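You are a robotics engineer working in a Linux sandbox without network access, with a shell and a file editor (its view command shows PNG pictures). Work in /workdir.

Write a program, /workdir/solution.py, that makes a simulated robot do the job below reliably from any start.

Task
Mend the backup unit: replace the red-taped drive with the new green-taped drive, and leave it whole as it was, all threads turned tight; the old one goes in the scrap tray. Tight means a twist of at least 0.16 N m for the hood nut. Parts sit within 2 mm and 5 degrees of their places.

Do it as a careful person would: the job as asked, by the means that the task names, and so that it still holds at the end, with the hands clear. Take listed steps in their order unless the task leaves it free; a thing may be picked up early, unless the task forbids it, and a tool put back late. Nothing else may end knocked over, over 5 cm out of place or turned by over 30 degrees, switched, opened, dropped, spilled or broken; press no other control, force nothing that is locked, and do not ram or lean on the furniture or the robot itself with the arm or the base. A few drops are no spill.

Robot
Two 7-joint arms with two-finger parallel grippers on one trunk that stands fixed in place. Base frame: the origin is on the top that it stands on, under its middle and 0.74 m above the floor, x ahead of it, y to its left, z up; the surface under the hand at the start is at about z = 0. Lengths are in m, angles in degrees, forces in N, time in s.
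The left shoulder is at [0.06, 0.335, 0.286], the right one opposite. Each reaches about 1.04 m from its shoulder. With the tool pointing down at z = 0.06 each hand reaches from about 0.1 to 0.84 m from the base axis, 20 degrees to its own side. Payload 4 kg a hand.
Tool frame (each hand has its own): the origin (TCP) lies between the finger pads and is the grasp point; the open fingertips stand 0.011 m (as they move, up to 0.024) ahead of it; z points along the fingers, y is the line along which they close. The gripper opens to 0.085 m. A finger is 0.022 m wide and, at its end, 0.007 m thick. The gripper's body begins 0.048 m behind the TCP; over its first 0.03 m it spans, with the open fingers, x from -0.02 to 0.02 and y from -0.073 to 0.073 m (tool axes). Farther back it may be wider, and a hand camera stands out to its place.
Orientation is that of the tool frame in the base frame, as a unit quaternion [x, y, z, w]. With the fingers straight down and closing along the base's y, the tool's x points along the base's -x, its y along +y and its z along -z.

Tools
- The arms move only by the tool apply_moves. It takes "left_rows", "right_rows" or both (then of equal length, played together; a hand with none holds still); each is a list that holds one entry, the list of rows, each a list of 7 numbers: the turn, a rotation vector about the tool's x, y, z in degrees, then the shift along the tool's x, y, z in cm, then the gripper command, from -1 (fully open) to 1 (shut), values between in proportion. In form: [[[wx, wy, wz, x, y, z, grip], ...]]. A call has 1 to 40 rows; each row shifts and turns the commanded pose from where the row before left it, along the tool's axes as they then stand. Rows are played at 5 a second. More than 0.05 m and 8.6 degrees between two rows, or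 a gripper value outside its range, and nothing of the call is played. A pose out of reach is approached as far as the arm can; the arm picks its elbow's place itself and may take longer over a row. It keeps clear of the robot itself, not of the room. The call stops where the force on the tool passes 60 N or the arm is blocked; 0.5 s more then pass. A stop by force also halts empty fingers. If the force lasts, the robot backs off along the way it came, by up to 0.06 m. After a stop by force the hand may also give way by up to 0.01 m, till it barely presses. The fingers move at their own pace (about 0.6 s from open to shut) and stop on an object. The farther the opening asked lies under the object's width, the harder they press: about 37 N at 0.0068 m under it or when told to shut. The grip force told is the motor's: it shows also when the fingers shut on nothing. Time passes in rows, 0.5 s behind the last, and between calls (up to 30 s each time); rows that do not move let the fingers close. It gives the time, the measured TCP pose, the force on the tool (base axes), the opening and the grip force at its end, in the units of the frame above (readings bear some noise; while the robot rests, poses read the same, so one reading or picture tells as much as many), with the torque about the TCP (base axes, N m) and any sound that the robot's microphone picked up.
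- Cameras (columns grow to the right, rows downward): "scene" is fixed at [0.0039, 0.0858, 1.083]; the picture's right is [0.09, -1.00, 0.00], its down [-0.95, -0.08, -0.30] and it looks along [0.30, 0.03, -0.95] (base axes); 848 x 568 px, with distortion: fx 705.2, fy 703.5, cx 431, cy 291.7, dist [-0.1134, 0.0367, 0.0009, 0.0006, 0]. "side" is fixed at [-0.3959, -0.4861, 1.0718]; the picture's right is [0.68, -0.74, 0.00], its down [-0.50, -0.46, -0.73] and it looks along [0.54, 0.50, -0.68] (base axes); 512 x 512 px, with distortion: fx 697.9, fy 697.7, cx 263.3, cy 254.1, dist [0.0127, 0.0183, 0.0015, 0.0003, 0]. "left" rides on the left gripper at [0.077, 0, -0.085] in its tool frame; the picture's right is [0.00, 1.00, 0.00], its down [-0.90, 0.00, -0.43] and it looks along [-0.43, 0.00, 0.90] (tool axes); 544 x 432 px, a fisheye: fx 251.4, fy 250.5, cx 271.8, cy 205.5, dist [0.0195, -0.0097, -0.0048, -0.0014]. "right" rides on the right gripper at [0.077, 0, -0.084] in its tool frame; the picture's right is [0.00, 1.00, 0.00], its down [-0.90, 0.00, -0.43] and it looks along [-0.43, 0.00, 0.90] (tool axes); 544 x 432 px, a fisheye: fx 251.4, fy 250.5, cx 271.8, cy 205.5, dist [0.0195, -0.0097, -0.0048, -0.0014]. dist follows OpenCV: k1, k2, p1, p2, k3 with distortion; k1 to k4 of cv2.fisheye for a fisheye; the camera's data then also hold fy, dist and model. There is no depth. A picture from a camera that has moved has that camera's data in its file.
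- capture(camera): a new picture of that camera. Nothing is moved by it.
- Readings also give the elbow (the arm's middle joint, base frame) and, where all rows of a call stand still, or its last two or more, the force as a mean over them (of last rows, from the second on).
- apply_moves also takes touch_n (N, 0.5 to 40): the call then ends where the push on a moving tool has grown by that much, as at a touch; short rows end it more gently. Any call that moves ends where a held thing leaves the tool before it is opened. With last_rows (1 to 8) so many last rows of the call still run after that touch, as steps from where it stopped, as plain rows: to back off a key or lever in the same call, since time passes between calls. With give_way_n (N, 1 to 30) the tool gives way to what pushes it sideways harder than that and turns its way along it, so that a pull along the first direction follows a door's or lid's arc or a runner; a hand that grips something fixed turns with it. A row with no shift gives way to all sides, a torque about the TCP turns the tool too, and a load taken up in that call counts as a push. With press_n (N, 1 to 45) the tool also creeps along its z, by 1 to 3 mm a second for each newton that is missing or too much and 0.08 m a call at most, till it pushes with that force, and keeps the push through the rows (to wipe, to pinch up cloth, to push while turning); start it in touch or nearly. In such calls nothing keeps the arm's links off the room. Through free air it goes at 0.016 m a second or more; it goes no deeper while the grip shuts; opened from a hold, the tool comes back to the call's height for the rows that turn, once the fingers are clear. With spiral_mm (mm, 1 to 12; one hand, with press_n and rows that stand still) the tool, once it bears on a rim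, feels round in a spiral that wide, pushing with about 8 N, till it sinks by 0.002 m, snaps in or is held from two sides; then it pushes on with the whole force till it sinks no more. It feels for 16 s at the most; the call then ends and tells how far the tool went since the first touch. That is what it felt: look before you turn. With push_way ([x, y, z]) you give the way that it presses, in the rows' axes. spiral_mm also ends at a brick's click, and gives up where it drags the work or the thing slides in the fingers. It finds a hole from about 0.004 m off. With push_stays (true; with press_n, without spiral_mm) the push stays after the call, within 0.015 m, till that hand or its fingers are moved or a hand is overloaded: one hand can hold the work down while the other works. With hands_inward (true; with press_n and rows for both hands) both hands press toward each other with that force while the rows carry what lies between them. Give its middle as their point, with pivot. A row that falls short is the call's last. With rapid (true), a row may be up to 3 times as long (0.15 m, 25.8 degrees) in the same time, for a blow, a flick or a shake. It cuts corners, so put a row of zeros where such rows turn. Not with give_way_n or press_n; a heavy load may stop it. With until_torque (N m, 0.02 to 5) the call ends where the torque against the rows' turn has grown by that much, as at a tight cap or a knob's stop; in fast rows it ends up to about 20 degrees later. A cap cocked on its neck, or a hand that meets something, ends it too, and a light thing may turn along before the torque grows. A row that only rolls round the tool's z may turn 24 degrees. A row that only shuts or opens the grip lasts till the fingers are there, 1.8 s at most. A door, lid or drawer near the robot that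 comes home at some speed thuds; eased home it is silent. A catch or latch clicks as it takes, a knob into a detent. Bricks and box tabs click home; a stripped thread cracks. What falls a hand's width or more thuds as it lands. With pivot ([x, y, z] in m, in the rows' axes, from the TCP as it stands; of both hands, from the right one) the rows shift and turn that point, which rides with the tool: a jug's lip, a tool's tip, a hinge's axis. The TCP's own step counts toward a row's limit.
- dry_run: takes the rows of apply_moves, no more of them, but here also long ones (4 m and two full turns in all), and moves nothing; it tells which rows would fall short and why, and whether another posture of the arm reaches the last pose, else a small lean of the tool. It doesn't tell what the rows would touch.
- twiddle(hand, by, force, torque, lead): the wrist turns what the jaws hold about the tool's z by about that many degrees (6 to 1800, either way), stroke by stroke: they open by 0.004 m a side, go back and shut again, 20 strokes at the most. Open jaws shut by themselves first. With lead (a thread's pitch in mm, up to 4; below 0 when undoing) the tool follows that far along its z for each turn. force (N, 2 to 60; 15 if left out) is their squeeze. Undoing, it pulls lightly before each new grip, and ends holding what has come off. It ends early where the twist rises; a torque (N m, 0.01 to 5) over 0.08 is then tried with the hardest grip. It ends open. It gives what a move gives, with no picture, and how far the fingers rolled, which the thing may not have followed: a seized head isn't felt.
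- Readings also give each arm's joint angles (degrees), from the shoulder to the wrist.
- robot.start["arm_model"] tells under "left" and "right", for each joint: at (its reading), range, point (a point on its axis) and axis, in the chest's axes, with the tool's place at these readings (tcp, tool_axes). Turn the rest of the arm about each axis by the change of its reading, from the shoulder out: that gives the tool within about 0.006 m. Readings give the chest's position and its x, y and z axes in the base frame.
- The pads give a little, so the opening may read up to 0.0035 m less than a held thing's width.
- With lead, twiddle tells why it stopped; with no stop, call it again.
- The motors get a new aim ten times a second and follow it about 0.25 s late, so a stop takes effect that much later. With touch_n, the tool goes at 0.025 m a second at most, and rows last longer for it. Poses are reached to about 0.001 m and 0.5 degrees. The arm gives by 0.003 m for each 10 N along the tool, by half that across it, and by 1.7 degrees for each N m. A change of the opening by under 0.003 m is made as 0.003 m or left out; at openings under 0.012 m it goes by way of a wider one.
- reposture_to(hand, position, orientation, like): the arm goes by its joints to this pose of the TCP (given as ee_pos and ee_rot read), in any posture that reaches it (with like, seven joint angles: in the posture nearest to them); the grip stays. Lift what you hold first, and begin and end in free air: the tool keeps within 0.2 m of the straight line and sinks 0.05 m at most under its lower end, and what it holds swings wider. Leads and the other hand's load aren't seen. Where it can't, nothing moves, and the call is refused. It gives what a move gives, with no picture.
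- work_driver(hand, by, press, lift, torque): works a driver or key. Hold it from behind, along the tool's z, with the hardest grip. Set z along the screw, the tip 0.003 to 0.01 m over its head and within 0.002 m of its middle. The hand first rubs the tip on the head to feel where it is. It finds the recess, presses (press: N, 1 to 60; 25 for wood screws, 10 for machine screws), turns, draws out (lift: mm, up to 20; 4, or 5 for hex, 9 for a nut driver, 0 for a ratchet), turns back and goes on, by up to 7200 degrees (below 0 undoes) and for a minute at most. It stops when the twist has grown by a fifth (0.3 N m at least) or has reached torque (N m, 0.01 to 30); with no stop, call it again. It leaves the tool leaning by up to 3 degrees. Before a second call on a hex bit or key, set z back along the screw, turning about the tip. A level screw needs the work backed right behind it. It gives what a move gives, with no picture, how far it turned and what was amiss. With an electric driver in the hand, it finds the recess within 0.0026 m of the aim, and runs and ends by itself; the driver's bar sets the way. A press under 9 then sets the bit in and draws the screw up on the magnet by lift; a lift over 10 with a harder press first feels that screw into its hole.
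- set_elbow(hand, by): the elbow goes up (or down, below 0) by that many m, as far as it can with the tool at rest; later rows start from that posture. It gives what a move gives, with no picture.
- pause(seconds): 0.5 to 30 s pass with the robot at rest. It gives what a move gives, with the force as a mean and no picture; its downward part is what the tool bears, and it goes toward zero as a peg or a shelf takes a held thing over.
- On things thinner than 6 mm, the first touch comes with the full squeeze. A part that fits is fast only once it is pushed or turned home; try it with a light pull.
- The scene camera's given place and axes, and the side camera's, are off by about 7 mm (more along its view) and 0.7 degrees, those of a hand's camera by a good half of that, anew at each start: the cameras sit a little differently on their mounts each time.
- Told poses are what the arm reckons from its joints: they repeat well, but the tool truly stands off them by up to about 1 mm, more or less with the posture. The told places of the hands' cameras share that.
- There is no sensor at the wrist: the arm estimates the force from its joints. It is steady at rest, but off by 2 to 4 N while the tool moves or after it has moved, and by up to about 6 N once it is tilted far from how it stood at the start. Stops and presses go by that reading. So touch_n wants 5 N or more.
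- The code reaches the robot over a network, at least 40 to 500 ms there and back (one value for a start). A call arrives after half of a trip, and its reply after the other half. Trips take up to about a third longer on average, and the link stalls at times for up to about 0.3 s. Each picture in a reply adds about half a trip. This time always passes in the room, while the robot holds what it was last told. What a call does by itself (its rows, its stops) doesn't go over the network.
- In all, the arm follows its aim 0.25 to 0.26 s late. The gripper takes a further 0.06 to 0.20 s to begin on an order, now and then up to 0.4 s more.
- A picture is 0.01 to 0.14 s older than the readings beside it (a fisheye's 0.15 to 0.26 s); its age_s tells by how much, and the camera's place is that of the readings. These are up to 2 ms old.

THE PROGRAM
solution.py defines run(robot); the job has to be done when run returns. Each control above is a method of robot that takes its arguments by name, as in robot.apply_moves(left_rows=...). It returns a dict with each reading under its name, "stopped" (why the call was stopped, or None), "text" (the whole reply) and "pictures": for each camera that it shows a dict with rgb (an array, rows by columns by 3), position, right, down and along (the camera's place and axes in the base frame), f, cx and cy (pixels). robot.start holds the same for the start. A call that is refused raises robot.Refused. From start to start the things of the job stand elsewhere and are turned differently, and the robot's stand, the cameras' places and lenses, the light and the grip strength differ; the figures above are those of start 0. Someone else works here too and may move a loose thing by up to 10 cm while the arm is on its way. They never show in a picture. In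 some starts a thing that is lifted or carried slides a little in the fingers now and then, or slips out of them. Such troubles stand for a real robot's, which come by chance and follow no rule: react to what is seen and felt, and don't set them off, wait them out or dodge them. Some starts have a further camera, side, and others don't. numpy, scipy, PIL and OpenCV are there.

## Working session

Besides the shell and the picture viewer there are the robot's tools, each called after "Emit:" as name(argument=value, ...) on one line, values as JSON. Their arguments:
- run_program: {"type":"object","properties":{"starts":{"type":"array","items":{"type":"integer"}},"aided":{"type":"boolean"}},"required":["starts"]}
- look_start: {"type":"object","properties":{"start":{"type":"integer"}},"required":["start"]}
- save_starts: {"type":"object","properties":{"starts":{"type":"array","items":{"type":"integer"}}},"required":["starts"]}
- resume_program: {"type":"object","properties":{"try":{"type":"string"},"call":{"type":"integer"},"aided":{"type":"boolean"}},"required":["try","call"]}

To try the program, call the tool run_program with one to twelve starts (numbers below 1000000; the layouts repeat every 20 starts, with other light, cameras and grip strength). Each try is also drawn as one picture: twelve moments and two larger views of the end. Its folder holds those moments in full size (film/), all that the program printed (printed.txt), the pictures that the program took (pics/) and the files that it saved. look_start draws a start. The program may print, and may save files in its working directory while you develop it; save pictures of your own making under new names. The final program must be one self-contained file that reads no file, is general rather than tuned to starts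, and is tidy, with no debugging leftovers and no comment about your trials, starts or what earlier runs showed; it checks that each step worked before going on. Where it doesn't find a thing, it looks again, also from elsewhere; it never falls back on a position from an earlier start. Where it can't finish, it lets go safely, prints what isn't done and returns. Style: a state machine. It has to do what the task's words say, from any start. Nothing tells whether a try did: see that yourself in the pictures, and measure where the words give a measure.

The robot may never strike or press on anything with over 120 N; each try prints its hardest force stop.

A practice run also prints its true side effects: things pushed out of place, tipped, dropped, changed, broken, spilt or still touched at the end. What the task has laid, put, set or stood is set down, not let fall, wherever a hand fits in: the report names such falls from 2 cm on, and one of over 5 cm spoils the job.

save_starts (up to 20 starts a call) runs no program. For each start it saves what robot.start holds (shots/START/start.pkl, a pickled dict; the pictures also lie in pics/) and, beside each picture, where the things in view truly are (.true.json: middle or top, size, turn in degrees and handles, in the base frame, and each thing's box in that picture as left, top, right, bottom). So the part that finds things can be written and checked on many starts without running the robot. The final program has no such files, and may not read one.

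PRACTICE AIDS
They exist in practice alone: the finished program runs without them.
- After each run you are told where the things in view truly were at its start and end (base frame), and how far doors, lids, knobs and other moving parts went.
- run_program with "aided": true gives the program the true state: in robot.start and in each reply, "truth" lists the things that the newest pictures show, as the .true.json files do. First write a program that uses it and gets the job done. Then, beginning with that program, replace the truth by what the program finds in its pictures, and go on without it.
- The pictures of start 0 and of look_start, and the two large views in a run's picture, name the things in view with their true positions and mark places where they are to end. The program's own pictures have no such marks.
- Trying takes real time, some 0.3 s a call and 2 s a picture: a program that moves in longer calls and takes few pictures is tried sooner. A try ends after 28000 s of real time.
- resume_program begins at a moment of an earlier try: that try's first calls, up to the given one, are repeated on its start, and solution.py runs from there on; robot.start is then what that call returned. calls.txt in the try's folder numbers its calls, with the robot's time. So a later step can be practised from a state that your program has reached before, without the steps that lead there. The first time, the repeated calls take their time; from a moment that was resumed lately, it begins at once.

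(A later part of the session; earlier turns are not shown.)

View /workdir/a.png

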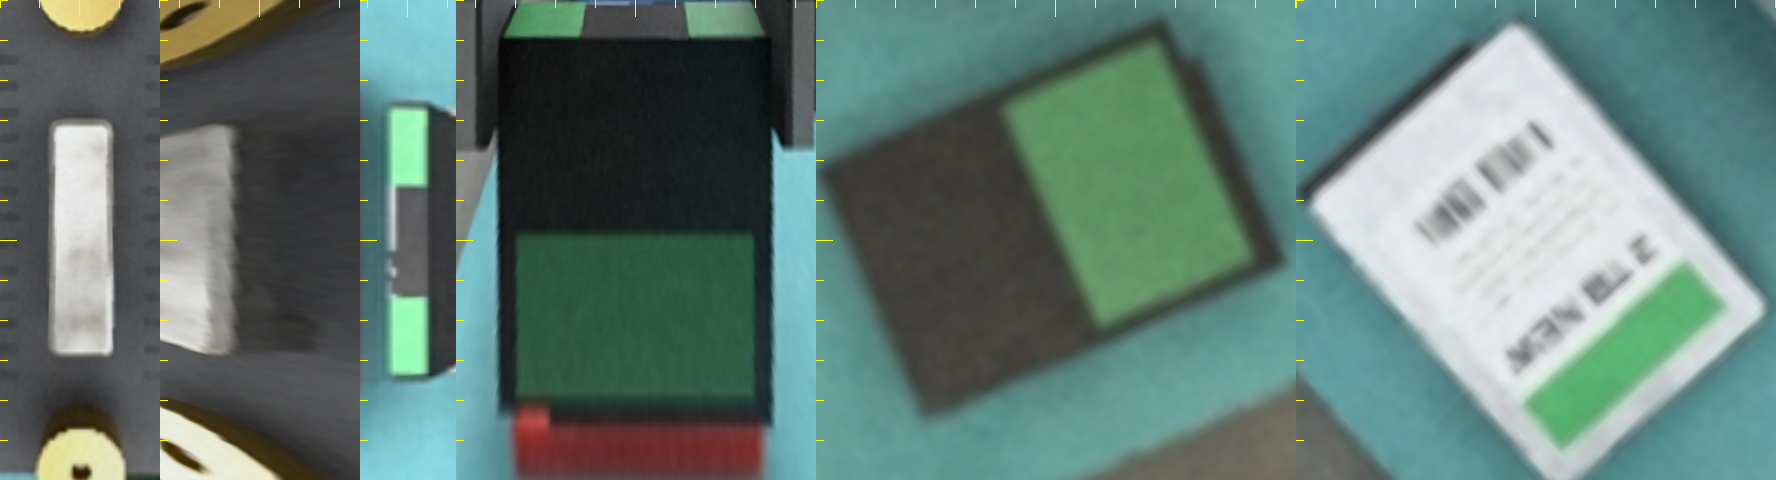

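View /workdir/b.png

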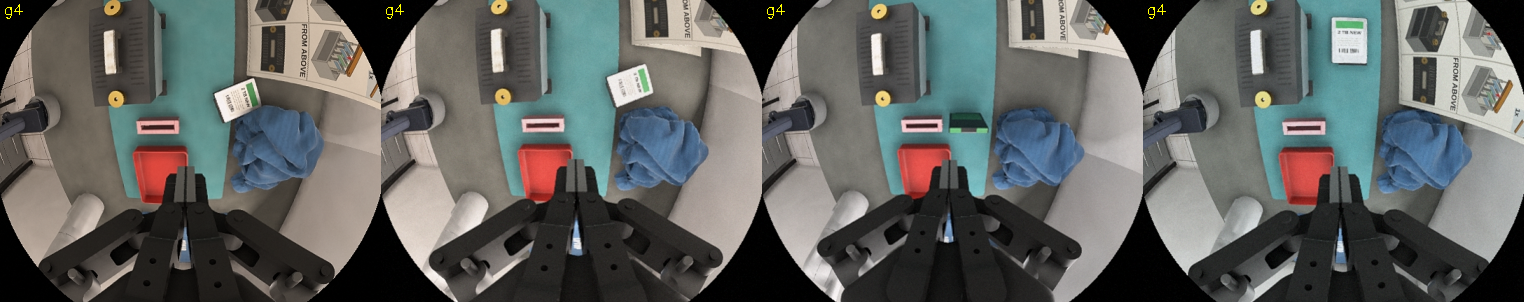

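```bash
mkdir -p /workdir/src; cd /workdir; cat > src/a_geometry.py <<'E'
"""Mend the backup unit: swap the red-taped drive for the green-taped one.

One arm does the work, guided by its hand camera. Every part is a small model of
painted faces and boxes: the faces are fitted to pictures to get the part's pose,
the boxes keep grasps and paths clear. A state machine takes the unit apart and
puts it together; each state looks first, so it can be entered again after a mishap.

Poses are 4 x 4 matrices in metres. A part's frame has its origin under the middle
of its foot, z up, and y along the line on which the fingers close on it.
"""
import itertools
import re
from enum import Enum, auto

import cv2
import numpy as np
from scipy.optimize import least_squares
from scipy.spatial.transform import Rotation

MM = 0.001
UP = np.array([0.0, 0.0, 1.0])

BOARD_TOP = 8 * MM
STUD_X = 66 * MM
STUD_TOP = 145 * MM
BAY_FLOOR = 20 * MM
BAR_SEAT = 120 * MM
HOOD_SEAT = 86 * MM
NUT_SEAT = 133 * MM
TRAY_FLOOR = 4 * MM


# ---------------------------------------------------------------- poses and boxes

def shift(x=0.0, y=0.0, z=0.0):
    pose = np.eye(4)
    pose[:3, 3] = x, y, z
    return pose


def turn(axis, degrees):
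    pose = np.eye(4)
    pose[:3, :3] = Rotation.from_euler(axis, degrees, degrees=True).as_matrix()
    return pose


def upright(x, y, z, degrees):
    return shift(x, y, z) @ turn('z', degrees)


def nudges(steps):
    """Poses from rows of (shift, rotation vector in radians)."""
    steps = np.asarray(steps, float)
    poses = np.zeros(steps.shape[:-1] + (4, 4))
    poses[..., :3, :3] = Rotation.from_rotvec(steps[..., 3:]).as_matrix()
    poses[..., :3, 3] = steps[..., :3]
    poses[..., 3, 3] = 1.0
    return poses


def step_of(pose):
    return np.r_[pose[:3, 3], Rotation.from_matrix(pose[:3, :3]).as_rotvec()]


def spread(x, y, z, about_x, about_y, about_z):
    """How far a pose may be off, from millimetres and degrees."""
    return np.r_[np.array([x, y, z]) * MM, np.radians([about_x, about_y, about_z])] + 1e-6


def inverse(pose):
    return np.linalg.inv(pose)


def rotated(pose, vectors):
    return vectors @ np.swapaxes(pose[..., :3, :3], -1, -2)


def placed(pose, points):
    return rotated(pose, points) + pose[..., None, :3, 3]


def normalised(vectors):
    return vectors / (np.linalg.norm(vectors, axis=-1, keepdims=True) + 1e-12)


def heading(pose):
    return np.degrees(np.arctan2(pose[1, 0], pose[0, 0]))


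def lean(pose):
    """Degrees between a frame's z and straight up."""
    return np.degrees(np.arccos(np.clip(pose[2, 2], -1, 1)))


def wrapped(degrees, middle=0.0):
    return (degrees - middle + 180) % 360 - 180 + middle


def apart(a, b):
    """Level distance between two poses."""
    return np.linalg.norm(a[:2, 3] - b[:2, 3])


FINGERS_DOWN = turn('x', 180)


class Boxes:
    """A set of oriented boxes."""

    def __init__(self, frames, halves):
        self.frames = np.reshape(frames, (-1, 4, 4))
        self.halves = np.reshape(halves, (-1, 3))

    @classmethod
    def of(cls, *spans):
        """Boxes from (x0, x1, y0, y1, z0, z1) in millimetres."""
        spans = np.reshape(spans, (-1, 3, 2)) * MM
        return cls([shift(*middle) for middle in spans.mean(2)], np.abs(np.diff(spans)) / 2)

    def __add__(self, other):
        return Boxes(np.r_[self.frames, other.frames], np.r_[self.halves, other.halves])

    def at(self, pose):
        return Boxes(pose @ self.frames, self.halves)

    def corners(self):
        signs = np.array(list(itertools.product((-1, 1), repeat=3)))
        return placed(self.frames, signs * self.halves[:, None]).reshape(-1, 3)

    def bottom(self):
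        return self.corners()[:, 2].min()

    def gap(self, other):
        """A lower bound of the distance to another set; below zero where they overlap."""
        if not len(other.halves):
            return np.inf
        mine, theirs = np.broadcast_arrays(np.swapaxes(self.frames[:, None, :3, :3], -1, -2),
                                           np.swapaxes(other.frames[None, :, :3, :3], -1, -2))
        across = np.cross(mine[:, :, :, None], theirs[:, :, None]).reshape(*mine.shape[:2], 9, 3)
        axes = np.concatenate([mine, theirs, normalised(across)], axis=2)
        between = self.frames[:, None, :3, 3] - other.frames[None, :, :3, 3]
        gaps = np.abs(axes @ between[..., None])
        gaps -= np.abs(axes @ np.swapaxes(mine, -1, -2)) @ self.halves[:, None, :, None]
        gaps -= np.abs(axes @ np.swapaxes(theirs, -1, -2)) @ other.halves[None, :, :, None]
        gaps[np.linalg.norm(axes, axis=-1) < 0.5] = -np.inf
        return gaps.max(axis=(2, 3)).min()

    def depth(self, origin, rays):
        """Distance along each ray to the first box that it meets."""
        nearest = np.full(rays.shape[:-1], np.inf, np.float32)
        for frame, half in zip(self.frames, self.halves):
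            start = (origin - frame[:3, 3]) @ frame[:3, :3]
            slope = rays @ frame[:3, :3] + 1e-9
            a, b = (-half - start) / slope, (half - start) / slope
            enter, leave = np.minimum(a, b).max(-1), np.maximum(a, b).min(-1)
            nearest = np.where((enter < leave) & (enter > 0), np.minimum(nearest, enter), nearest)
        return nearest


NOTHING = Boxes([], [])


def fingertip(opening):
    """How far the fingertips stand ahead of the TCP."""
    return np.interp(opening / MM, [22, 40, 70, 85], [23.8, 22.3, 16, 11]) * MM


def hand_boxes(opening):
    """Fingers, linkage, body, wrist and camera in the tool frame."""
    side, tip = opening / MM / 2, fingertip(opening) / MM
    spans = [(-20, 20, -73, 73, -78, -48), (-38, 38, -60, 60, -140, -78),
             (-47, 47, -47, 47, -330, -140), (40, 100, -22, 22, -120, -72)]
    for sign in (-1, 1):
        spans += [(-11, 11, sign * side, sign * (side + 7.5), tip - 38, tip),
                  (-12, 12, sign * side, sign * (side + 16), tip - 46, tip - 19),
                  (-19, 19, sign * (side - 8), sign * (side + 31), -50, tip - 44)]
    return Boxes.of(*spans)


E
cat > src/b_models.py <<'E'
# ---------------------------------------------------------------- models of the parts

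class Face:
    """A flat painted patch: points inside it, and points on its outline with their way out."""

    def __init__(self, paint, middle, normal, area, inside, rim, outward, weight, key, sharp):
        self.paint, self.middle, self.normal = paint, np.array(middle, float), np.array(normal, float)
        self.area, self.inside, self.rim, self.outward = area, inside, rim, outward
        self.weight, self.key, self.sharp = weight, key, sharp

    @classmethod
    def rectangle(cls, paint, span, facing, weight=1.0, key=False, sharp=True, corner=2.0):
        """span is (x0, x1, y0, y1, z0, z1) in millimetres, flat along one axis."""
        span = np.reshape(span, (3, 2)) * MM
        middle, half = span.mean(1), np.abs(np.diff(span))[:, 0] / 2
        flat = int(np.argmin(half))
        a, b = [axis for axis in range(3) if axis != flat]
        axes = np.eye(3)

        def cells(length, step):
            count = int(np.clip(round(2 * length / step), 2, 12))
            return ((np.arange(count) + 0.5) / count * 2 - 1) * length

        step = np.sqrt(half[a] * half[b]) / 2.5
        inside = [middle + i * axes[a] + j * axes[b]
                  for i in cells(half[a], step) for j in cells(half[b], step)]
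        rim, outward = [], []
        for (along, across), sign in itertools.product(((a, b), (b, a)), (-1, 1)):
            for i in cells(max(half[along] - corner * MM, MM), 2 * MM):
                rim.append(middle + i * axes[along] + sign * half[across] * axes[across])
                outward.append(sign * axes[across])
        return cls(paint, middle, facing * axes[flat], 4 * half[a] * half[b], np.array(inside),
                   np.array(rim), np.array(outward), weight, key, sharp)

    @classmethod
    def disc(cls, paint, x, z, radius, facing, weight=1.0, key=False, count=32):
        middle, radius = np.array([x, 0, z]) * MM, radius * MM
        angles = np.linspace(0, 2 * np.pi, count, endpoint=False)
        outward = np.c_[np.cos(angles), np.sin(angles), np.zeros(count)]
        inside = middle + radius * np.r_[0.5 * outward[::4], 0.8 * outward[1::2]]
        return cls(paint, middle, facing * UP, np.pi * radius ** 2, inside,
                   middle + radius * outward, outward, weight, key, True)

    @classmethod
    def hole(cls, x, z, radius, facing):
        """The edge of a hole, seen from the face around it."""
        face = cls.disc('dark', x, z, radius, facing, weight=0.0, count=16)
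        face.inside = face.rim + 2.5 * MM * face.outward
        face.outward = -face.outward
        return face

    def at(self, pose):
        return Face(self.paint, placed(pose, self.middle[None])[0], rotated(pose, self.normal),
                    self.area, placed(pose, self.inside), placed(pose, self.rim),
                    rotated(pose, self.outward), self.weight, self.key, self.sharp)


class Model:
    """What a part looks like, the room it takes, and the ways in which it can rest."""

    def __init__(self, faces, boxes, rests=(np.eye(4),), twins=(np.eye(4),)):
        self.faces, self.boxes, self.rests, self.twins = faces, boxes, rests, twins
        corners = boxes.corners()
        self.middle = (corners.min(0) + corners.max(0)) / 2
        points, normals, paints, weights = [], [], [], []
        for face in faces:
            groups = [(face.inside, face.weight * face.area)] if face.weight else []
            if face.key:
                around = (face.rim + 3 * MM * face.outward)[::2]
                groups.append((around, -0.5 * face.weight * face.area))
            for group, weight in groups:
                points += list(group)
                normals += [face.normal] * len(group)
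                paints += [PAINTS.index(face.paint)] * len(group)
                weights += [weight / len(group)] * len(group)
        self.points, self.normals = np.array(points), np.array(normals)
        self.paints, self.weights = np.array(paints), np.array(weights)


PAINTS = ('teal', 'green', 'red', 'orange', 'brass', 'dull brass', 'white', 'dark')


def flipped(height):
    return shift(z=height) @ turn('x', 180)


def drive_model(tape):
    rectangle = Face.rectangle
    faces = [rectangle(tape, (-4.7, 4.7, 14, 34, 100, 100), 1, 6, key=True),
             rectangle(tape, (-4.7, 4.7, -34, -14, 100, 100), 1, 6, key=True),
             rectangle('dark', (-4, 4, -13, 13, 100, 100), 1, 2, sharp=False),
             rectangle('green', (5, 5, -30, 30, 9, 51.5), 1, 1, key=True),
             rectangle('dark', (5, 5, -34, 34, 53, 100), 1, 0.4),
             rectangle(tape, (-5, -5, -27, 27, 78, 92), -1, 2, key=True),
             rectangle('white', (-5, -5, -33, 33, 6, 76), -1, 0.6, sharp=False)]
    label = rectangle('white', (-5, -5, -34, 34, 5, 99), -1, 0.0, corner=5)
    return Model(faces + [label], Boxes.of((-5, 5, -35, 35, 0, 100)),
                 rests=(np.eye(4), turn('y', 90), turn('y', -90), turn('x', 90), turn('x', -90)))


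def nut_model():
    wall = Face.rectangle('dull brass', (11, 11, -4.5, 4.5, 0, 16), 1, 0.5, sharp=False)
    wall.inside = wall.inside[::5]
    faces = [Face.disc('brass', 0, 16, 11.5, 1, key=True), Face.disc('brass', 0, 0, 11.5, -1, key=True)]
    for z, facing in ((16, 1), (0, -1)):
        faces.append(Face.hole(0, z, 2.5, facing))
    faces += [wall.at(turn('z', angle)) for angle in range(0, 360, 45)]
    return Model(faces, Boxes.of((-11.3, 11.3, -11.3, 11.3, 0, 16)),
                 rests=(np.eye(4), turn('y', 90)), twins=(np.eye(4), flipped(16 * MM)))


def hood_model():
    rectangle = Face.rectangle
    faces = [rectangle('white', (-29.5, 29.5, -8, 8, 74, 74), 1, 5, key=True),
             rectangle('dark', (-78, 78, -46, 46, 47, 47), 1, 0.4),
             Face.hole(66, 47, 3, 1), Face.hole(-66, 47, 3, 1)]
    for sign in (-1, 1):
        faces += [rectangle('dark', (-78, 78, sign * 46, sign * 46, 0, 47), sign, 0.3, sharp=False),
                  rectangle('dark', (sign * 78, sign * 78, -46, 46, 0, 47), sign, 0.3, sharp=False)]
    return Model(faces, Boxes.of((-78, 78, -46, 46, 0, 47), (-30, 30, -8, 8, 47, 74)),
                 rests=(np.eye(4), turn('x', 90)), twins=(np.eye(4), turn('z', 180)))


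def bar_model():
    faces = []
    for z, sign in ((10, 1), (0, -1)):
        faces += [Face.rectangle('orange', (-73, 73, -12, 12, z, z), sign, key=True, corner=4),
                  Face.rectangle('orange', (-73, 73, sign * 12, sign * 12, 0, 10), sign, 0.7, sharp=False),
                  Face.hole(66, z, 3.2, sign), Face.hole(-66, z, 3.2, sign)]
    twins = [a @ b for a in (np.eye(4), flipped(10 * MM)) for b in (np.eye(4), turn('z', 180))]
    return Model(faces, Boxes.of((-73, 73, -12, 12, 0, 10)), rests=(np.eye(4), turn('x', 90)), twins=twins)


def tray_model():
    opening = Face.rectangle('red', (-80, 80, -62.5, 62.5, 35, 35), 1, key=True, corner=14)
    boxes = Boxes.of((-80, 80, -62.5, 62.5, 0, 4), (-80, 80, 59, 62.5, 0, 35), (-80, 80, -62.5, -59, 0, 35),
                     (76.5, 80, -62.5, 62.5, 0, 35), (-80, -76.5, -62.5, 62.5, 0, 35))
    return Model([opening], boxes, twins=(np.eye(4), turn('z', 180)))


OLD_DRIVE, NEW_DRIVE = drive_model('red'), drive_model('green')
NUT, HOOD, BAR, TRAY = nut_model(), hood_model(), bar_model(), tray_model()
HOLDER = Boxes.of((-14, 14, -44, 44, 0, 31))
CASE = Boxes.of((-78, 78, -46, 46, 0, 86), (-87, 87, -55, 55, 0, 24), (-50, 50, -35, 35, 86, 120),
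                (62, 70, -4, 4, 86, 145), (-70, -62, -4, 4, 86, 145))
STUDS = Model([Face.disc('white', x, 145, 2.4, 1, count=16) for x in (-66, 66)], CASE)
CLOSED_UNIT = Model([face.at(shift(z=HOOD_SEAT)) for face in HOOD.faces[:2]]
                    + [Face.disc('brass', x, 149, 11.5, 1, 8, key=True) for x in (-66, 66)], CASE)


E
cat > src/c_vision.py <<'E'
# ---------------------------------------------------------------- vision

BOARD_COLOUR = np.array([90.0, 165.0, 168.0])


def ramp(values, zero, one):
    return np.clip((values - zero) / (one - zero), 0, 1)


def paint_maps(rgb):
    """How much each pixel looks like each of PAINTS, with the board as the colour reference."""
    image = rgb.astype(np.float32)
    hue, saturation, value = cv2.split(cv2.cvtColor(image / 255, cv2.COLOR_RGB2HSV))
    board = (np.abs(hue - 178) < 22) & (saturation > 0.25) & (value > 0.25)
    if board.mean() > 0.01:
        image *= (BOARD_COLOUR / np.median(image[board], axis=0)).astype(np.float32)
    hue, saturation, value = cv2.split(cv2.cvtColor(image / 255, cv2.COLOR_RGB2HSV))

    def tint(middle, width, least):
        near = ramp(np.abs(wrapped(hue - middle)), width + 5, width - 5)
        return near * ramp(saturation, least - 0.07, least + 0.07) * ramp(value, 0.08, 0.14)

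    white = ramp(saturation, 0.27, 0.17) * ramp(value, 0.52, 0.64)
    yellow = tint(45, 24, 0.25)
    maps = {'teal': tint(181, 15, 0.25) * ramp(value, 0.25, 0.35),
            'green': tint(128, 28, 0.24),
            'red': tint(0, 15, 0.4),
            'orange': tint(40, 18, 0.3),
            'brass': np.maximum(yellow * ramp(value, 0.28, 0.4), white * ramp(value, 0.8, 0.9)),
            'dull brass': yellow,
            'white': white,
            'dark': ramp(value, 0.5, 0.4) * np.maximum(ramp(saturation, 0.35, 0.25), ramp(value, 0.2, 0.12))}
    return np.dstack([maps[name] for name in PAINTS]).astype(np.float32)


class View:
    """One picture with its camera."""

    def __init__(self, picture, frame):
        self.picture, self.frame = picture, frame
        self.rgb = picture['rgb'].astype(np.float32)
        self.paints = paint_maps(picture['rgb'])
        self.focal = np.array([picture['f'], picture.get('fy', picture['f'])])
        self.centre = np.array([picture['cx'], picture['cy']])
        self.size = np.array(self.rgb.shape[1::-1])
        self.depth = None

    @property
    def origin(self):
        return self.frame[:3, 3]

    def bend(self, angle):
        """Distance from the picture's centre, in focal lengths, of a ray at this angle."""
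        k = self.picture.get('dist', np.zeros(5))
        if self.picture.get('model') == 'fisheye':
            square = angle * angle
            return angle * (1 + square * (k[0] + square * (k[1] + square * (k[2] + square * k[3]))))
        radius = np.tan(np.minimum(angle, 0.9))
        return radius * (1 + radius ** 2 * (k[0] + radius ** 2 * k[1]))

    def project(self, points):
        local = (points - self.origin) @ self.frame[:3, :3]
        radius = np.hypot(local[..., 0], local[..., 1]) + 1e-12
        scale = self.bend(np.minimum(np.arctan2(radius, local[..., 2]), 1.5)) / radius
        return local[..., :2] * scale[..., None] * self.focal + self.centre

    def rays(self, pixels):
        offset = (pixels - self.centre) / self.focal
        radius = np.linalg.norm(offset, axis=-1, keepdims=True) + 1e-12
        angles = np.linspace(0, 1.5, 300)
        angle = np.interp(radius, self.bend(angles), angles)
        return np.concatenate([offset / radius * np.sin(angle), np.cos(angle)], -1) @ self.frame[:3, :3].T

    def mask(self, boxes):
        """From now on, take what lies behind these boxes as hidden."""
        pixels = np.dstack(np.meshgrid(np.arange(0, self.size[0], 3), np.arange(0, self.size[1], 3))) + 1.0
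        depth = boxes.depth(self.origin, self.rays(pixels))
        depth[np.linalg.norm((pixels - self.centre) / self.focal, axis=-1) > 1.05] = 0
        self.depth = depth

    def lookup(self, points):
        """Each point's pixel as (row, column), and whether the camera can see it."""
        pixels = np.rint(self.project(points)).astype(int)
        seen = ((pixels > 1) & (pixels < self.size - 2)).all(-1)
        column, row = np.moveaxis(np.clip(pixels, 0, self.size - 1), -1, 0)
        if self.depth is not None:
            seen &= np.linalg.norm(points - self.origin, axis=-1) < self.depth[row // 3, column // 3] + 6 * MM
        return row, column, seen

    def colours(self, pixels):
        return cv2.remap(self.rgb, pixels.astype(np.float32), None, cv2.INTER_LINEAR)

    def blobs(self, paint, most=14):
        """Rays to the middles of the largest patches of a paint."""
        region = (self.paints[..., PAINTS.index(paint)] > 0.5).astype(np.uint8)
        _, _, stats, middles = cv2.connectedComponentsWithStats(cv2.morphologyEx(region, cv2.MORPH_OPEN, np.ones((2, 2))))
        order = 1 + np.argsort(-stats[1:, cv2.CC_STAT_AREA])[:most]
        return self.rays(middles[order[stats[order, cv2.CC_STAT_AREA] >= 12]])


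def evidence(model, poses, views):
    """For each pose: the painted area that agrees less that which doesn't, and the area in sight."""
    points, normals = placed(poses, model.points), rotated(poses, model.normals)
    score, in_sight = 0.0, 0.0
    for view in views:
        row, column, seen = view.lookup(points)
        facing = np.maximum((normals * normalised(view.origin - points)).sum(-1), 0) * seen
        paint = view.paints[row, column, model.paints]
        score += (facing * model.weights * np.where(model.weights > 0, 2 * paint - 1, 2 * paint)).sum(-1)
        in_sight += (facing * np.maximum(model.weights, 0)).sum(-1)
    return score, in_sight


def climb(model, pose, views, width, rounds=9, tries=120):
    """Improve a pose's evidence by ever narrower random steps about the part's middle."""
    random = np.random.default_rng(0)
    to_middle, back = shift(*model.middle), shift(*-model.middle)
    mean, best, best_score = np.zeros(6), pose, -np.inf
    for _ in range(rounds):
        steps = mean + width * np.r_[np.zeros((1, 6)), random.standard_normal((tries, 6))]
        poses = pose @ to_middle @ nudges(steps) @ back
        scores = evidence(model, poses, views)[0]
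        scores -= 0.02 * np.abs(scores).max() * np.linalg.norm(steps[:, 3:], axis=1)
        elite = np.argsort(-scores)[:tries // 8]
        mean, width = steps[elite].mean(0), 0.75 * steps[elite].std(0) + 0.15 * width
        if scores[elite[0]] > best_score:
            best, best_score = poses[elite[0]], scores[elite[0]]
    return best


def find_edges(model, pose, view, reach):
    """Look across the model's outlines for the true edges.

    Gives the outline points that were found, their pixels, the directions across the
    edge, and the number of points that were looked for.
    """
    found, wanted = [], 0
    for face in model.faces:
        seen_face = face.at(pose)
        if not face.sharp or seen_face.normal @ normalised(view.origin - seen_face.middle) < 0.22:
            continue
        seen, inner = view.lookup(seen_face.rim)[2], view.lookup(seen_face.inside)[2]
        if seen.sum() < 3 or inner.sum() < 3:
            continue
        rim, outward = seen_face.rim[seen], seen_face.outward[seen]
        pixels = view.project(rim)
        along = view.project(rim + 0.1 * MM * np.cross(seen_face.normal, outward)) - pixels
        across = normalised(along[:, ::-1] * [1, -1])
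        across *= np.sign((across * (view.project(rim + 0.1 * MM * outward) - pixels)).sum(1))[:, None]
        span = max(2.0, reach * view.focal[0] / np.linalg.norm(view.origin - seen_face.middle))
        offsets = np.arange(-span - 2, span + 2.01, 0.25)
        own = np.median(view.colours(view.project(seen_face.inside[inner])[None])[0], axis=0)
        change = np.linalg.norm(view.colours(pixels[:, None] + across[:, None] * offsets[:, None]) - own, axis=2)
        change = cv2.GaussianBlur(change, (9, 1), 2.0)
        rise = change[:, 8:] - change[:, :-8]
        pure = ramp(change[:, :-8] / (change[:, 8:] + 1), 0.95, 0.6)
        merit = np.sqrt(np.maximum(rise, 0)) * pure * np.exp(-0.4 * (offsets[4:-4] / span) ** 2)
        rows, peak = np.arange(len(rim)), np.argmax(merit, axis=1)
        nearby = np.clip(peak[:, None] + np.arange(-4, 5), 0, rise.shape[1] - 1)
        mass = np.maximum(rise[rows[:, None], nearby], 0) ** 4 + 1e-9
        offset = (offsets[4:-4][nearby] * mass).sum(1) / mass.sum(1)
        good = (rise[rows, peak] > 12) & (pure[rows, peak] > 0.3) & (np.abs(offset) < span)
        found.append(np.c_[face.rim[seen], pixels + across * offset[:, None], across][good])
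        wanted += len(rim)
    found = np.concatenate(found) if found else np.zeros((0, 7))
    return found[:, :3], found[:, 3:5], found[:, 5:], wanted


def fit_edges(model, pose, views, width, prior=None):
    """Fit a pose to the outlines; width says how far it may lie from the prior.

    Gives the pose and the share of the outline that lies on an edge.
    """
    prior = pose if prior is None else prior
    to_middle, back = shift(*model.middle), shift(*-model.middle)
    state, share = np.r_[step_of(back @ inverse(prior) @ pose @ to_middle) / width, 0.0], 0.0

    def pose_of(state):
        return prior @ to_middle @ nudges(state[:6] * width) @ back

    for reach in (2.5 * MM, 1.5 * MM, MM):
        edges = [find_edges(model, pose, view, reach) for view in views]
        if sum(len(edge[0]) for edge in edges) < 8:
            return pose, 0.0

        def misses(state):
            trial = pose_of(state)
            return np.concatenate([((view.project(placed(trial, points)) - pixels) * across).sum(1)
                                   for view, (points, pixels, across, _) in zip(views, edges)]) + 0.2 * state[6]

        def residuals(state):
            miss = misses(state)
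            return np.r_[np.sign(miss) * np.sqrt(np.log1p((miss / 0.6) ** 2)) * 0.7, state]

        state = least_squares(residuals, state, method='lm', xtol=1e-4, ftol=1e-5).x
        pose = pose_of(state)
        share = (np.abs(misses(state)) < 0.9).sum() / sum(edge[3] for edge in edges)
    return pose, share


def guesses(model, views, heights, rests):
    """Poses in which a key face of the model lies on a patch of its paint."""
    poses = []
    headings = np.array([turn('z', angle) for angle in range(0, 360, 15)])
    for view, rest in itertools.product(views, rests):
        lift = -model.boxes.at(rest).bottom()
        for face in model.faces:
            if not face.key or rotated(rest, face.normal)[2] < -0.1:
                continue
            rays = view.blobs(face.paint)
            rays = rays[rays[:, 2] < -0.3]
            turned = headings @ rest
            offsets = rotated(turned, face.middle[None])[:, 0]
            for height in heights:
                hits = view.origin + rays * ((height + lift + offsets[0, 2] - view.origin[2]) / rays[:, 2:])
                batch = np.tile(turned, (len(hits), 1, 1, 1))
                batch[..., :3, 3] = hits[:, None] - offsets
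                poses.append(batch.reshape(-1, 4, 4))
    return np.concatenate(poses)


def best_apart(model, poses, views, count):
    """The best few of many poses, leaving out those that are like a better one."""
    if not len(poses):
        return []
    scores = np.concatenate([evidence(model, chunk, views)[0] for chunk in np.array_split(poses, len(poses) // 500 + 1)])
    middles, chosen = placed(poses, model.middle[None])[:, 0], []
    while len(chosen) < count and scores.max() > -np.inf:
        best = np.argmax(scores)
        chosen.append(poses[best])
        alike = np.abs(poses[:, 2, :3] @ poses[best, 2, :3]) > 0.7
        scores[alike & (np.linalg.norm(middles - middles[best], axis=1) < 25 * MM)] = -np.inf
    return chosen


E
cat > dev/t1.py <<'E'
import pickle,glob,time,sys
exec(''.join(open(f).read() for f in sorted(glob.glob('/workdir/src/[abc]_*.py'))))
np.set_printoptions(precision=2,suppress=True,linewidth=170)
def load(f):
    o=pickle.load(open(f,'rb')); p=list(o['pictures'].values())[0]
    F=np.eye(4); F[:3,:3]=Rotation.from_matrix(np.array([p['right'],p['down'],p['along']]).T).as_matrix(); F[:3,3]=p['position']
    return View(p,F),o.get('truth',[])
COL=np.array([(0,90,90),(0,255,0),(255,0,0),(255,128,0),(255,255,0),(120,100,0),(255,255,255),(0,0,130)],np.float32)
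def pm(v):
    w=v.paints*np.array([1,1,1,1.01,1.02,.9,1,1]); k=w.argmax(2); return (COL[k]*v.paints.max(2)[...,None]).astype(np.uint8)[:,:,::-1]
if __name__=='__main__':
    fs=['runs/004_start0/i0.pkl','runs/005_start0/d4.pkl','runs/006_start0/g0.pkl','runs/009_start0/n1.pkl','runs/013_start6/k5.pkl','runs/013_start10/k5.pkl','runs/014_start3/g4.pkl','runs/013_start7/g30.pkl']
    L=[cv2.resize(pm(load(f)[0]),None,fx=.72,fy=.72,interpolation=cv2.INTER_AREA) for f in fs]
    cv2.imwrite('a.png',np.vstack([np.hstack(L[:4]),np.hstack(L[4:])]))
E
python dev/t1.py
```

```text
(no output)
```

View /workdir/a.png

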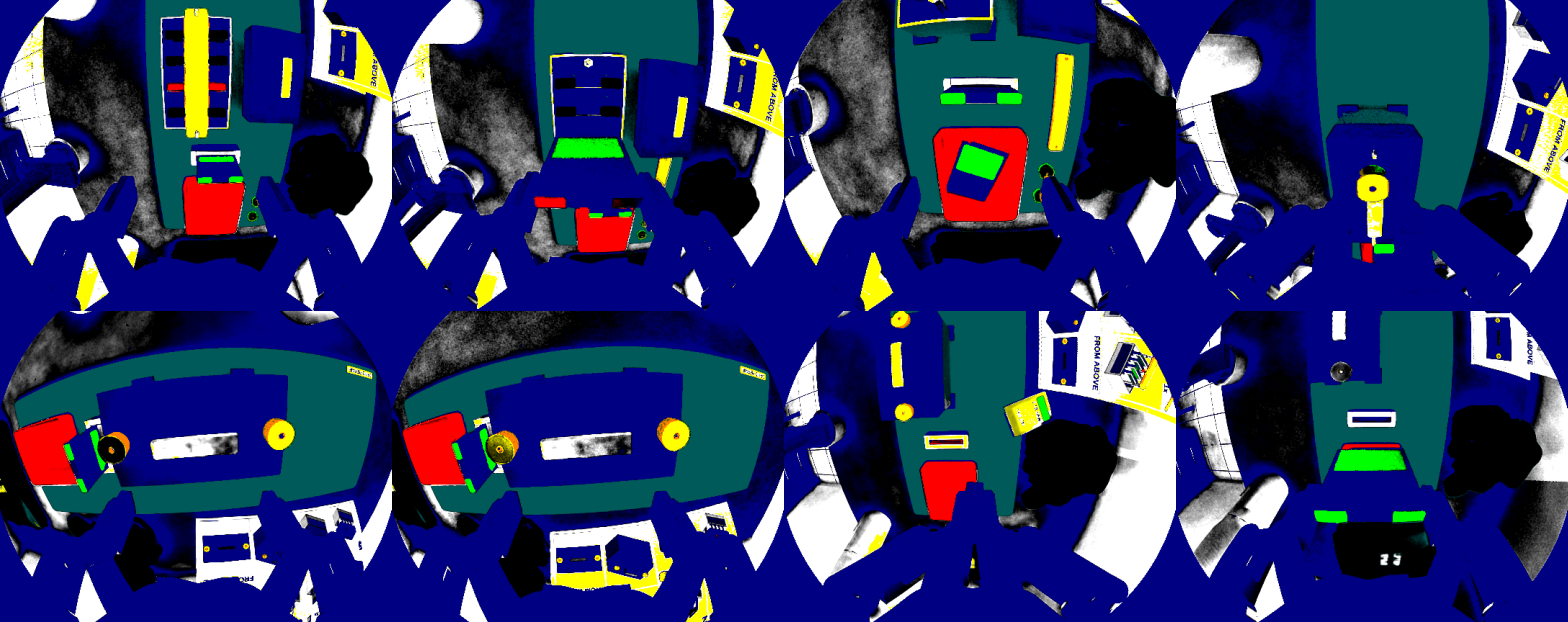

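```bash
cd /workdir; cat > dev/t2.py <<'E'
exec(open('/workdir/dev/t1.py').read().split("if __name__")[0])
M=pickle.load(open('dev/mounts.pkl','rb'))
S={}
def norm(v):
    im=v.rgb.copy(); h,s,val=cv2.split(cv2.cvtColor(im/255,cv2.COLOR_RGB2HSV)); b=(np.abs(h-178)<22)&(s>0.25)&(val>0.25)
    med=np.median(im[b],axis=0); S.setdefault('gain',[]).append((BOARD_COLOUR/med)[None]); return cv2.cvtColor((im*(BOARD_COLOUR/med)/255).astype(np.float32),cv2.COLOR_RGB2HSV)
for d,x in M.items():
    for k in ['v0','k0','k1','k2','k3','k4','k5','k6','g1','g30']:
        v,T=load(f'{d}/{k}.pkl'); v.frame=v.frame@nudges(x[:6]); v.mask(NOTHING); hsv=norm(v)
        U=upright(x[6],x[7],0,90)
        def add(n,P):
            r,c,s=v.lookup(P); S.setdefault(n,[]).append(hsv[r[s],c[s]])
        if k[0]!='g':
            for f in CLOSED_UNIT.faces[2:]: add('nut',f.at(U).inside[8:])
            add('handle',CLOSED_UNIT.faces[0].at(U).inside); add('hood',placed(U,np.array([[.05,.035,.133],[-.05,-.035,.133],[.05,-.035,.133],[-.05,.035,.133]])))
        if k=='v0': add('table',placed(U,np.array([[0,.14,0],[.1,.2,0],[-.1,.15,0],[.05,.25,0]])))
        if k in('g1','g30'):
            g=[t for t in T if t['name']=='green-taped drive'][0]['centre']; G=upright(g[0]+x[6]-round(x[6],2),g[1]+x[7]-round(x[7]*20)/20,g[2]-.05,90)
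            add('tape',np.array([f.at(G).middle for f in NEW_DRIVE.faces[:2]]))
            if k=='g30': add('pcb',NEW_DRIVE.faces[3].at(G).inside[7:-7]); add('face',NEW_DRIVE.faces[4].at(G).inside[7:-7])
for n,L in S.items():
    A=np.concatenate(L); print(n,*[np.percentile(A[:,i],[1,10,50,90,99]) for i in range(3)])
A=np.concatenate(S['nut']); B=A[A[:,2]>0.95]; print('glare',*[np.percentile(B[:,i],[1,10,50,90,99]) for i in range(3)])
E
python dev/t2.py
```

```text
gain [0.69 0.76 0.89 1.02 1.09] [0.81 0.87 1.05 1.2  1.32] [0.79 0.86 1.04 1.24 1.4 ]
nut [ 51.22  53.35  56.81  81.78 139.23] [0.14 0.33 0.48 0.52 0.54] [0.55 0.62 0.79 0.98 1.09]
handle [116.34 136.02 151.61 170.18 180.85] [0.08 0.09 0.11 0.14 0.16] [0.45 0.54 0.77 1.   1.13]
hood [162.49 170.07 177.91 184.95 190.71] [0.1  0.12 0.14 0.16 0.18] [0.27 0.29 0.33 0.36 0.4 ]
table [146.48 149.7  156.64 161.37 170.23] [0.11 0.11 0.13 0.15 0.16] [0.42 0.44 0.48 0.52 0.6 ]
tape [135.87 137.38 139.81 143.5  146.32] [0.35 0.37 0.52 0.53 0.54] [0.49 0.52 0.71 0.82 0.84]
pcb [141.41 144.04 146.58 148.85 149.41] [0.52 0.55 0.58 0.6  0.62] [0.31 0.32 0.33 0.36 0.37]
face [121.81 142.66 171.51 186.85 195.76] [0.12 0.16 0.23 0.31 0.35] [0.08 0.08 0.1  0.11 0.12]
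glare [ 53.95  59.55  73.84  90.92 136.53] [0.15 0.3  0.37 0.44 0.48] [0.95 0.96 1.   1.08 1.11]
```

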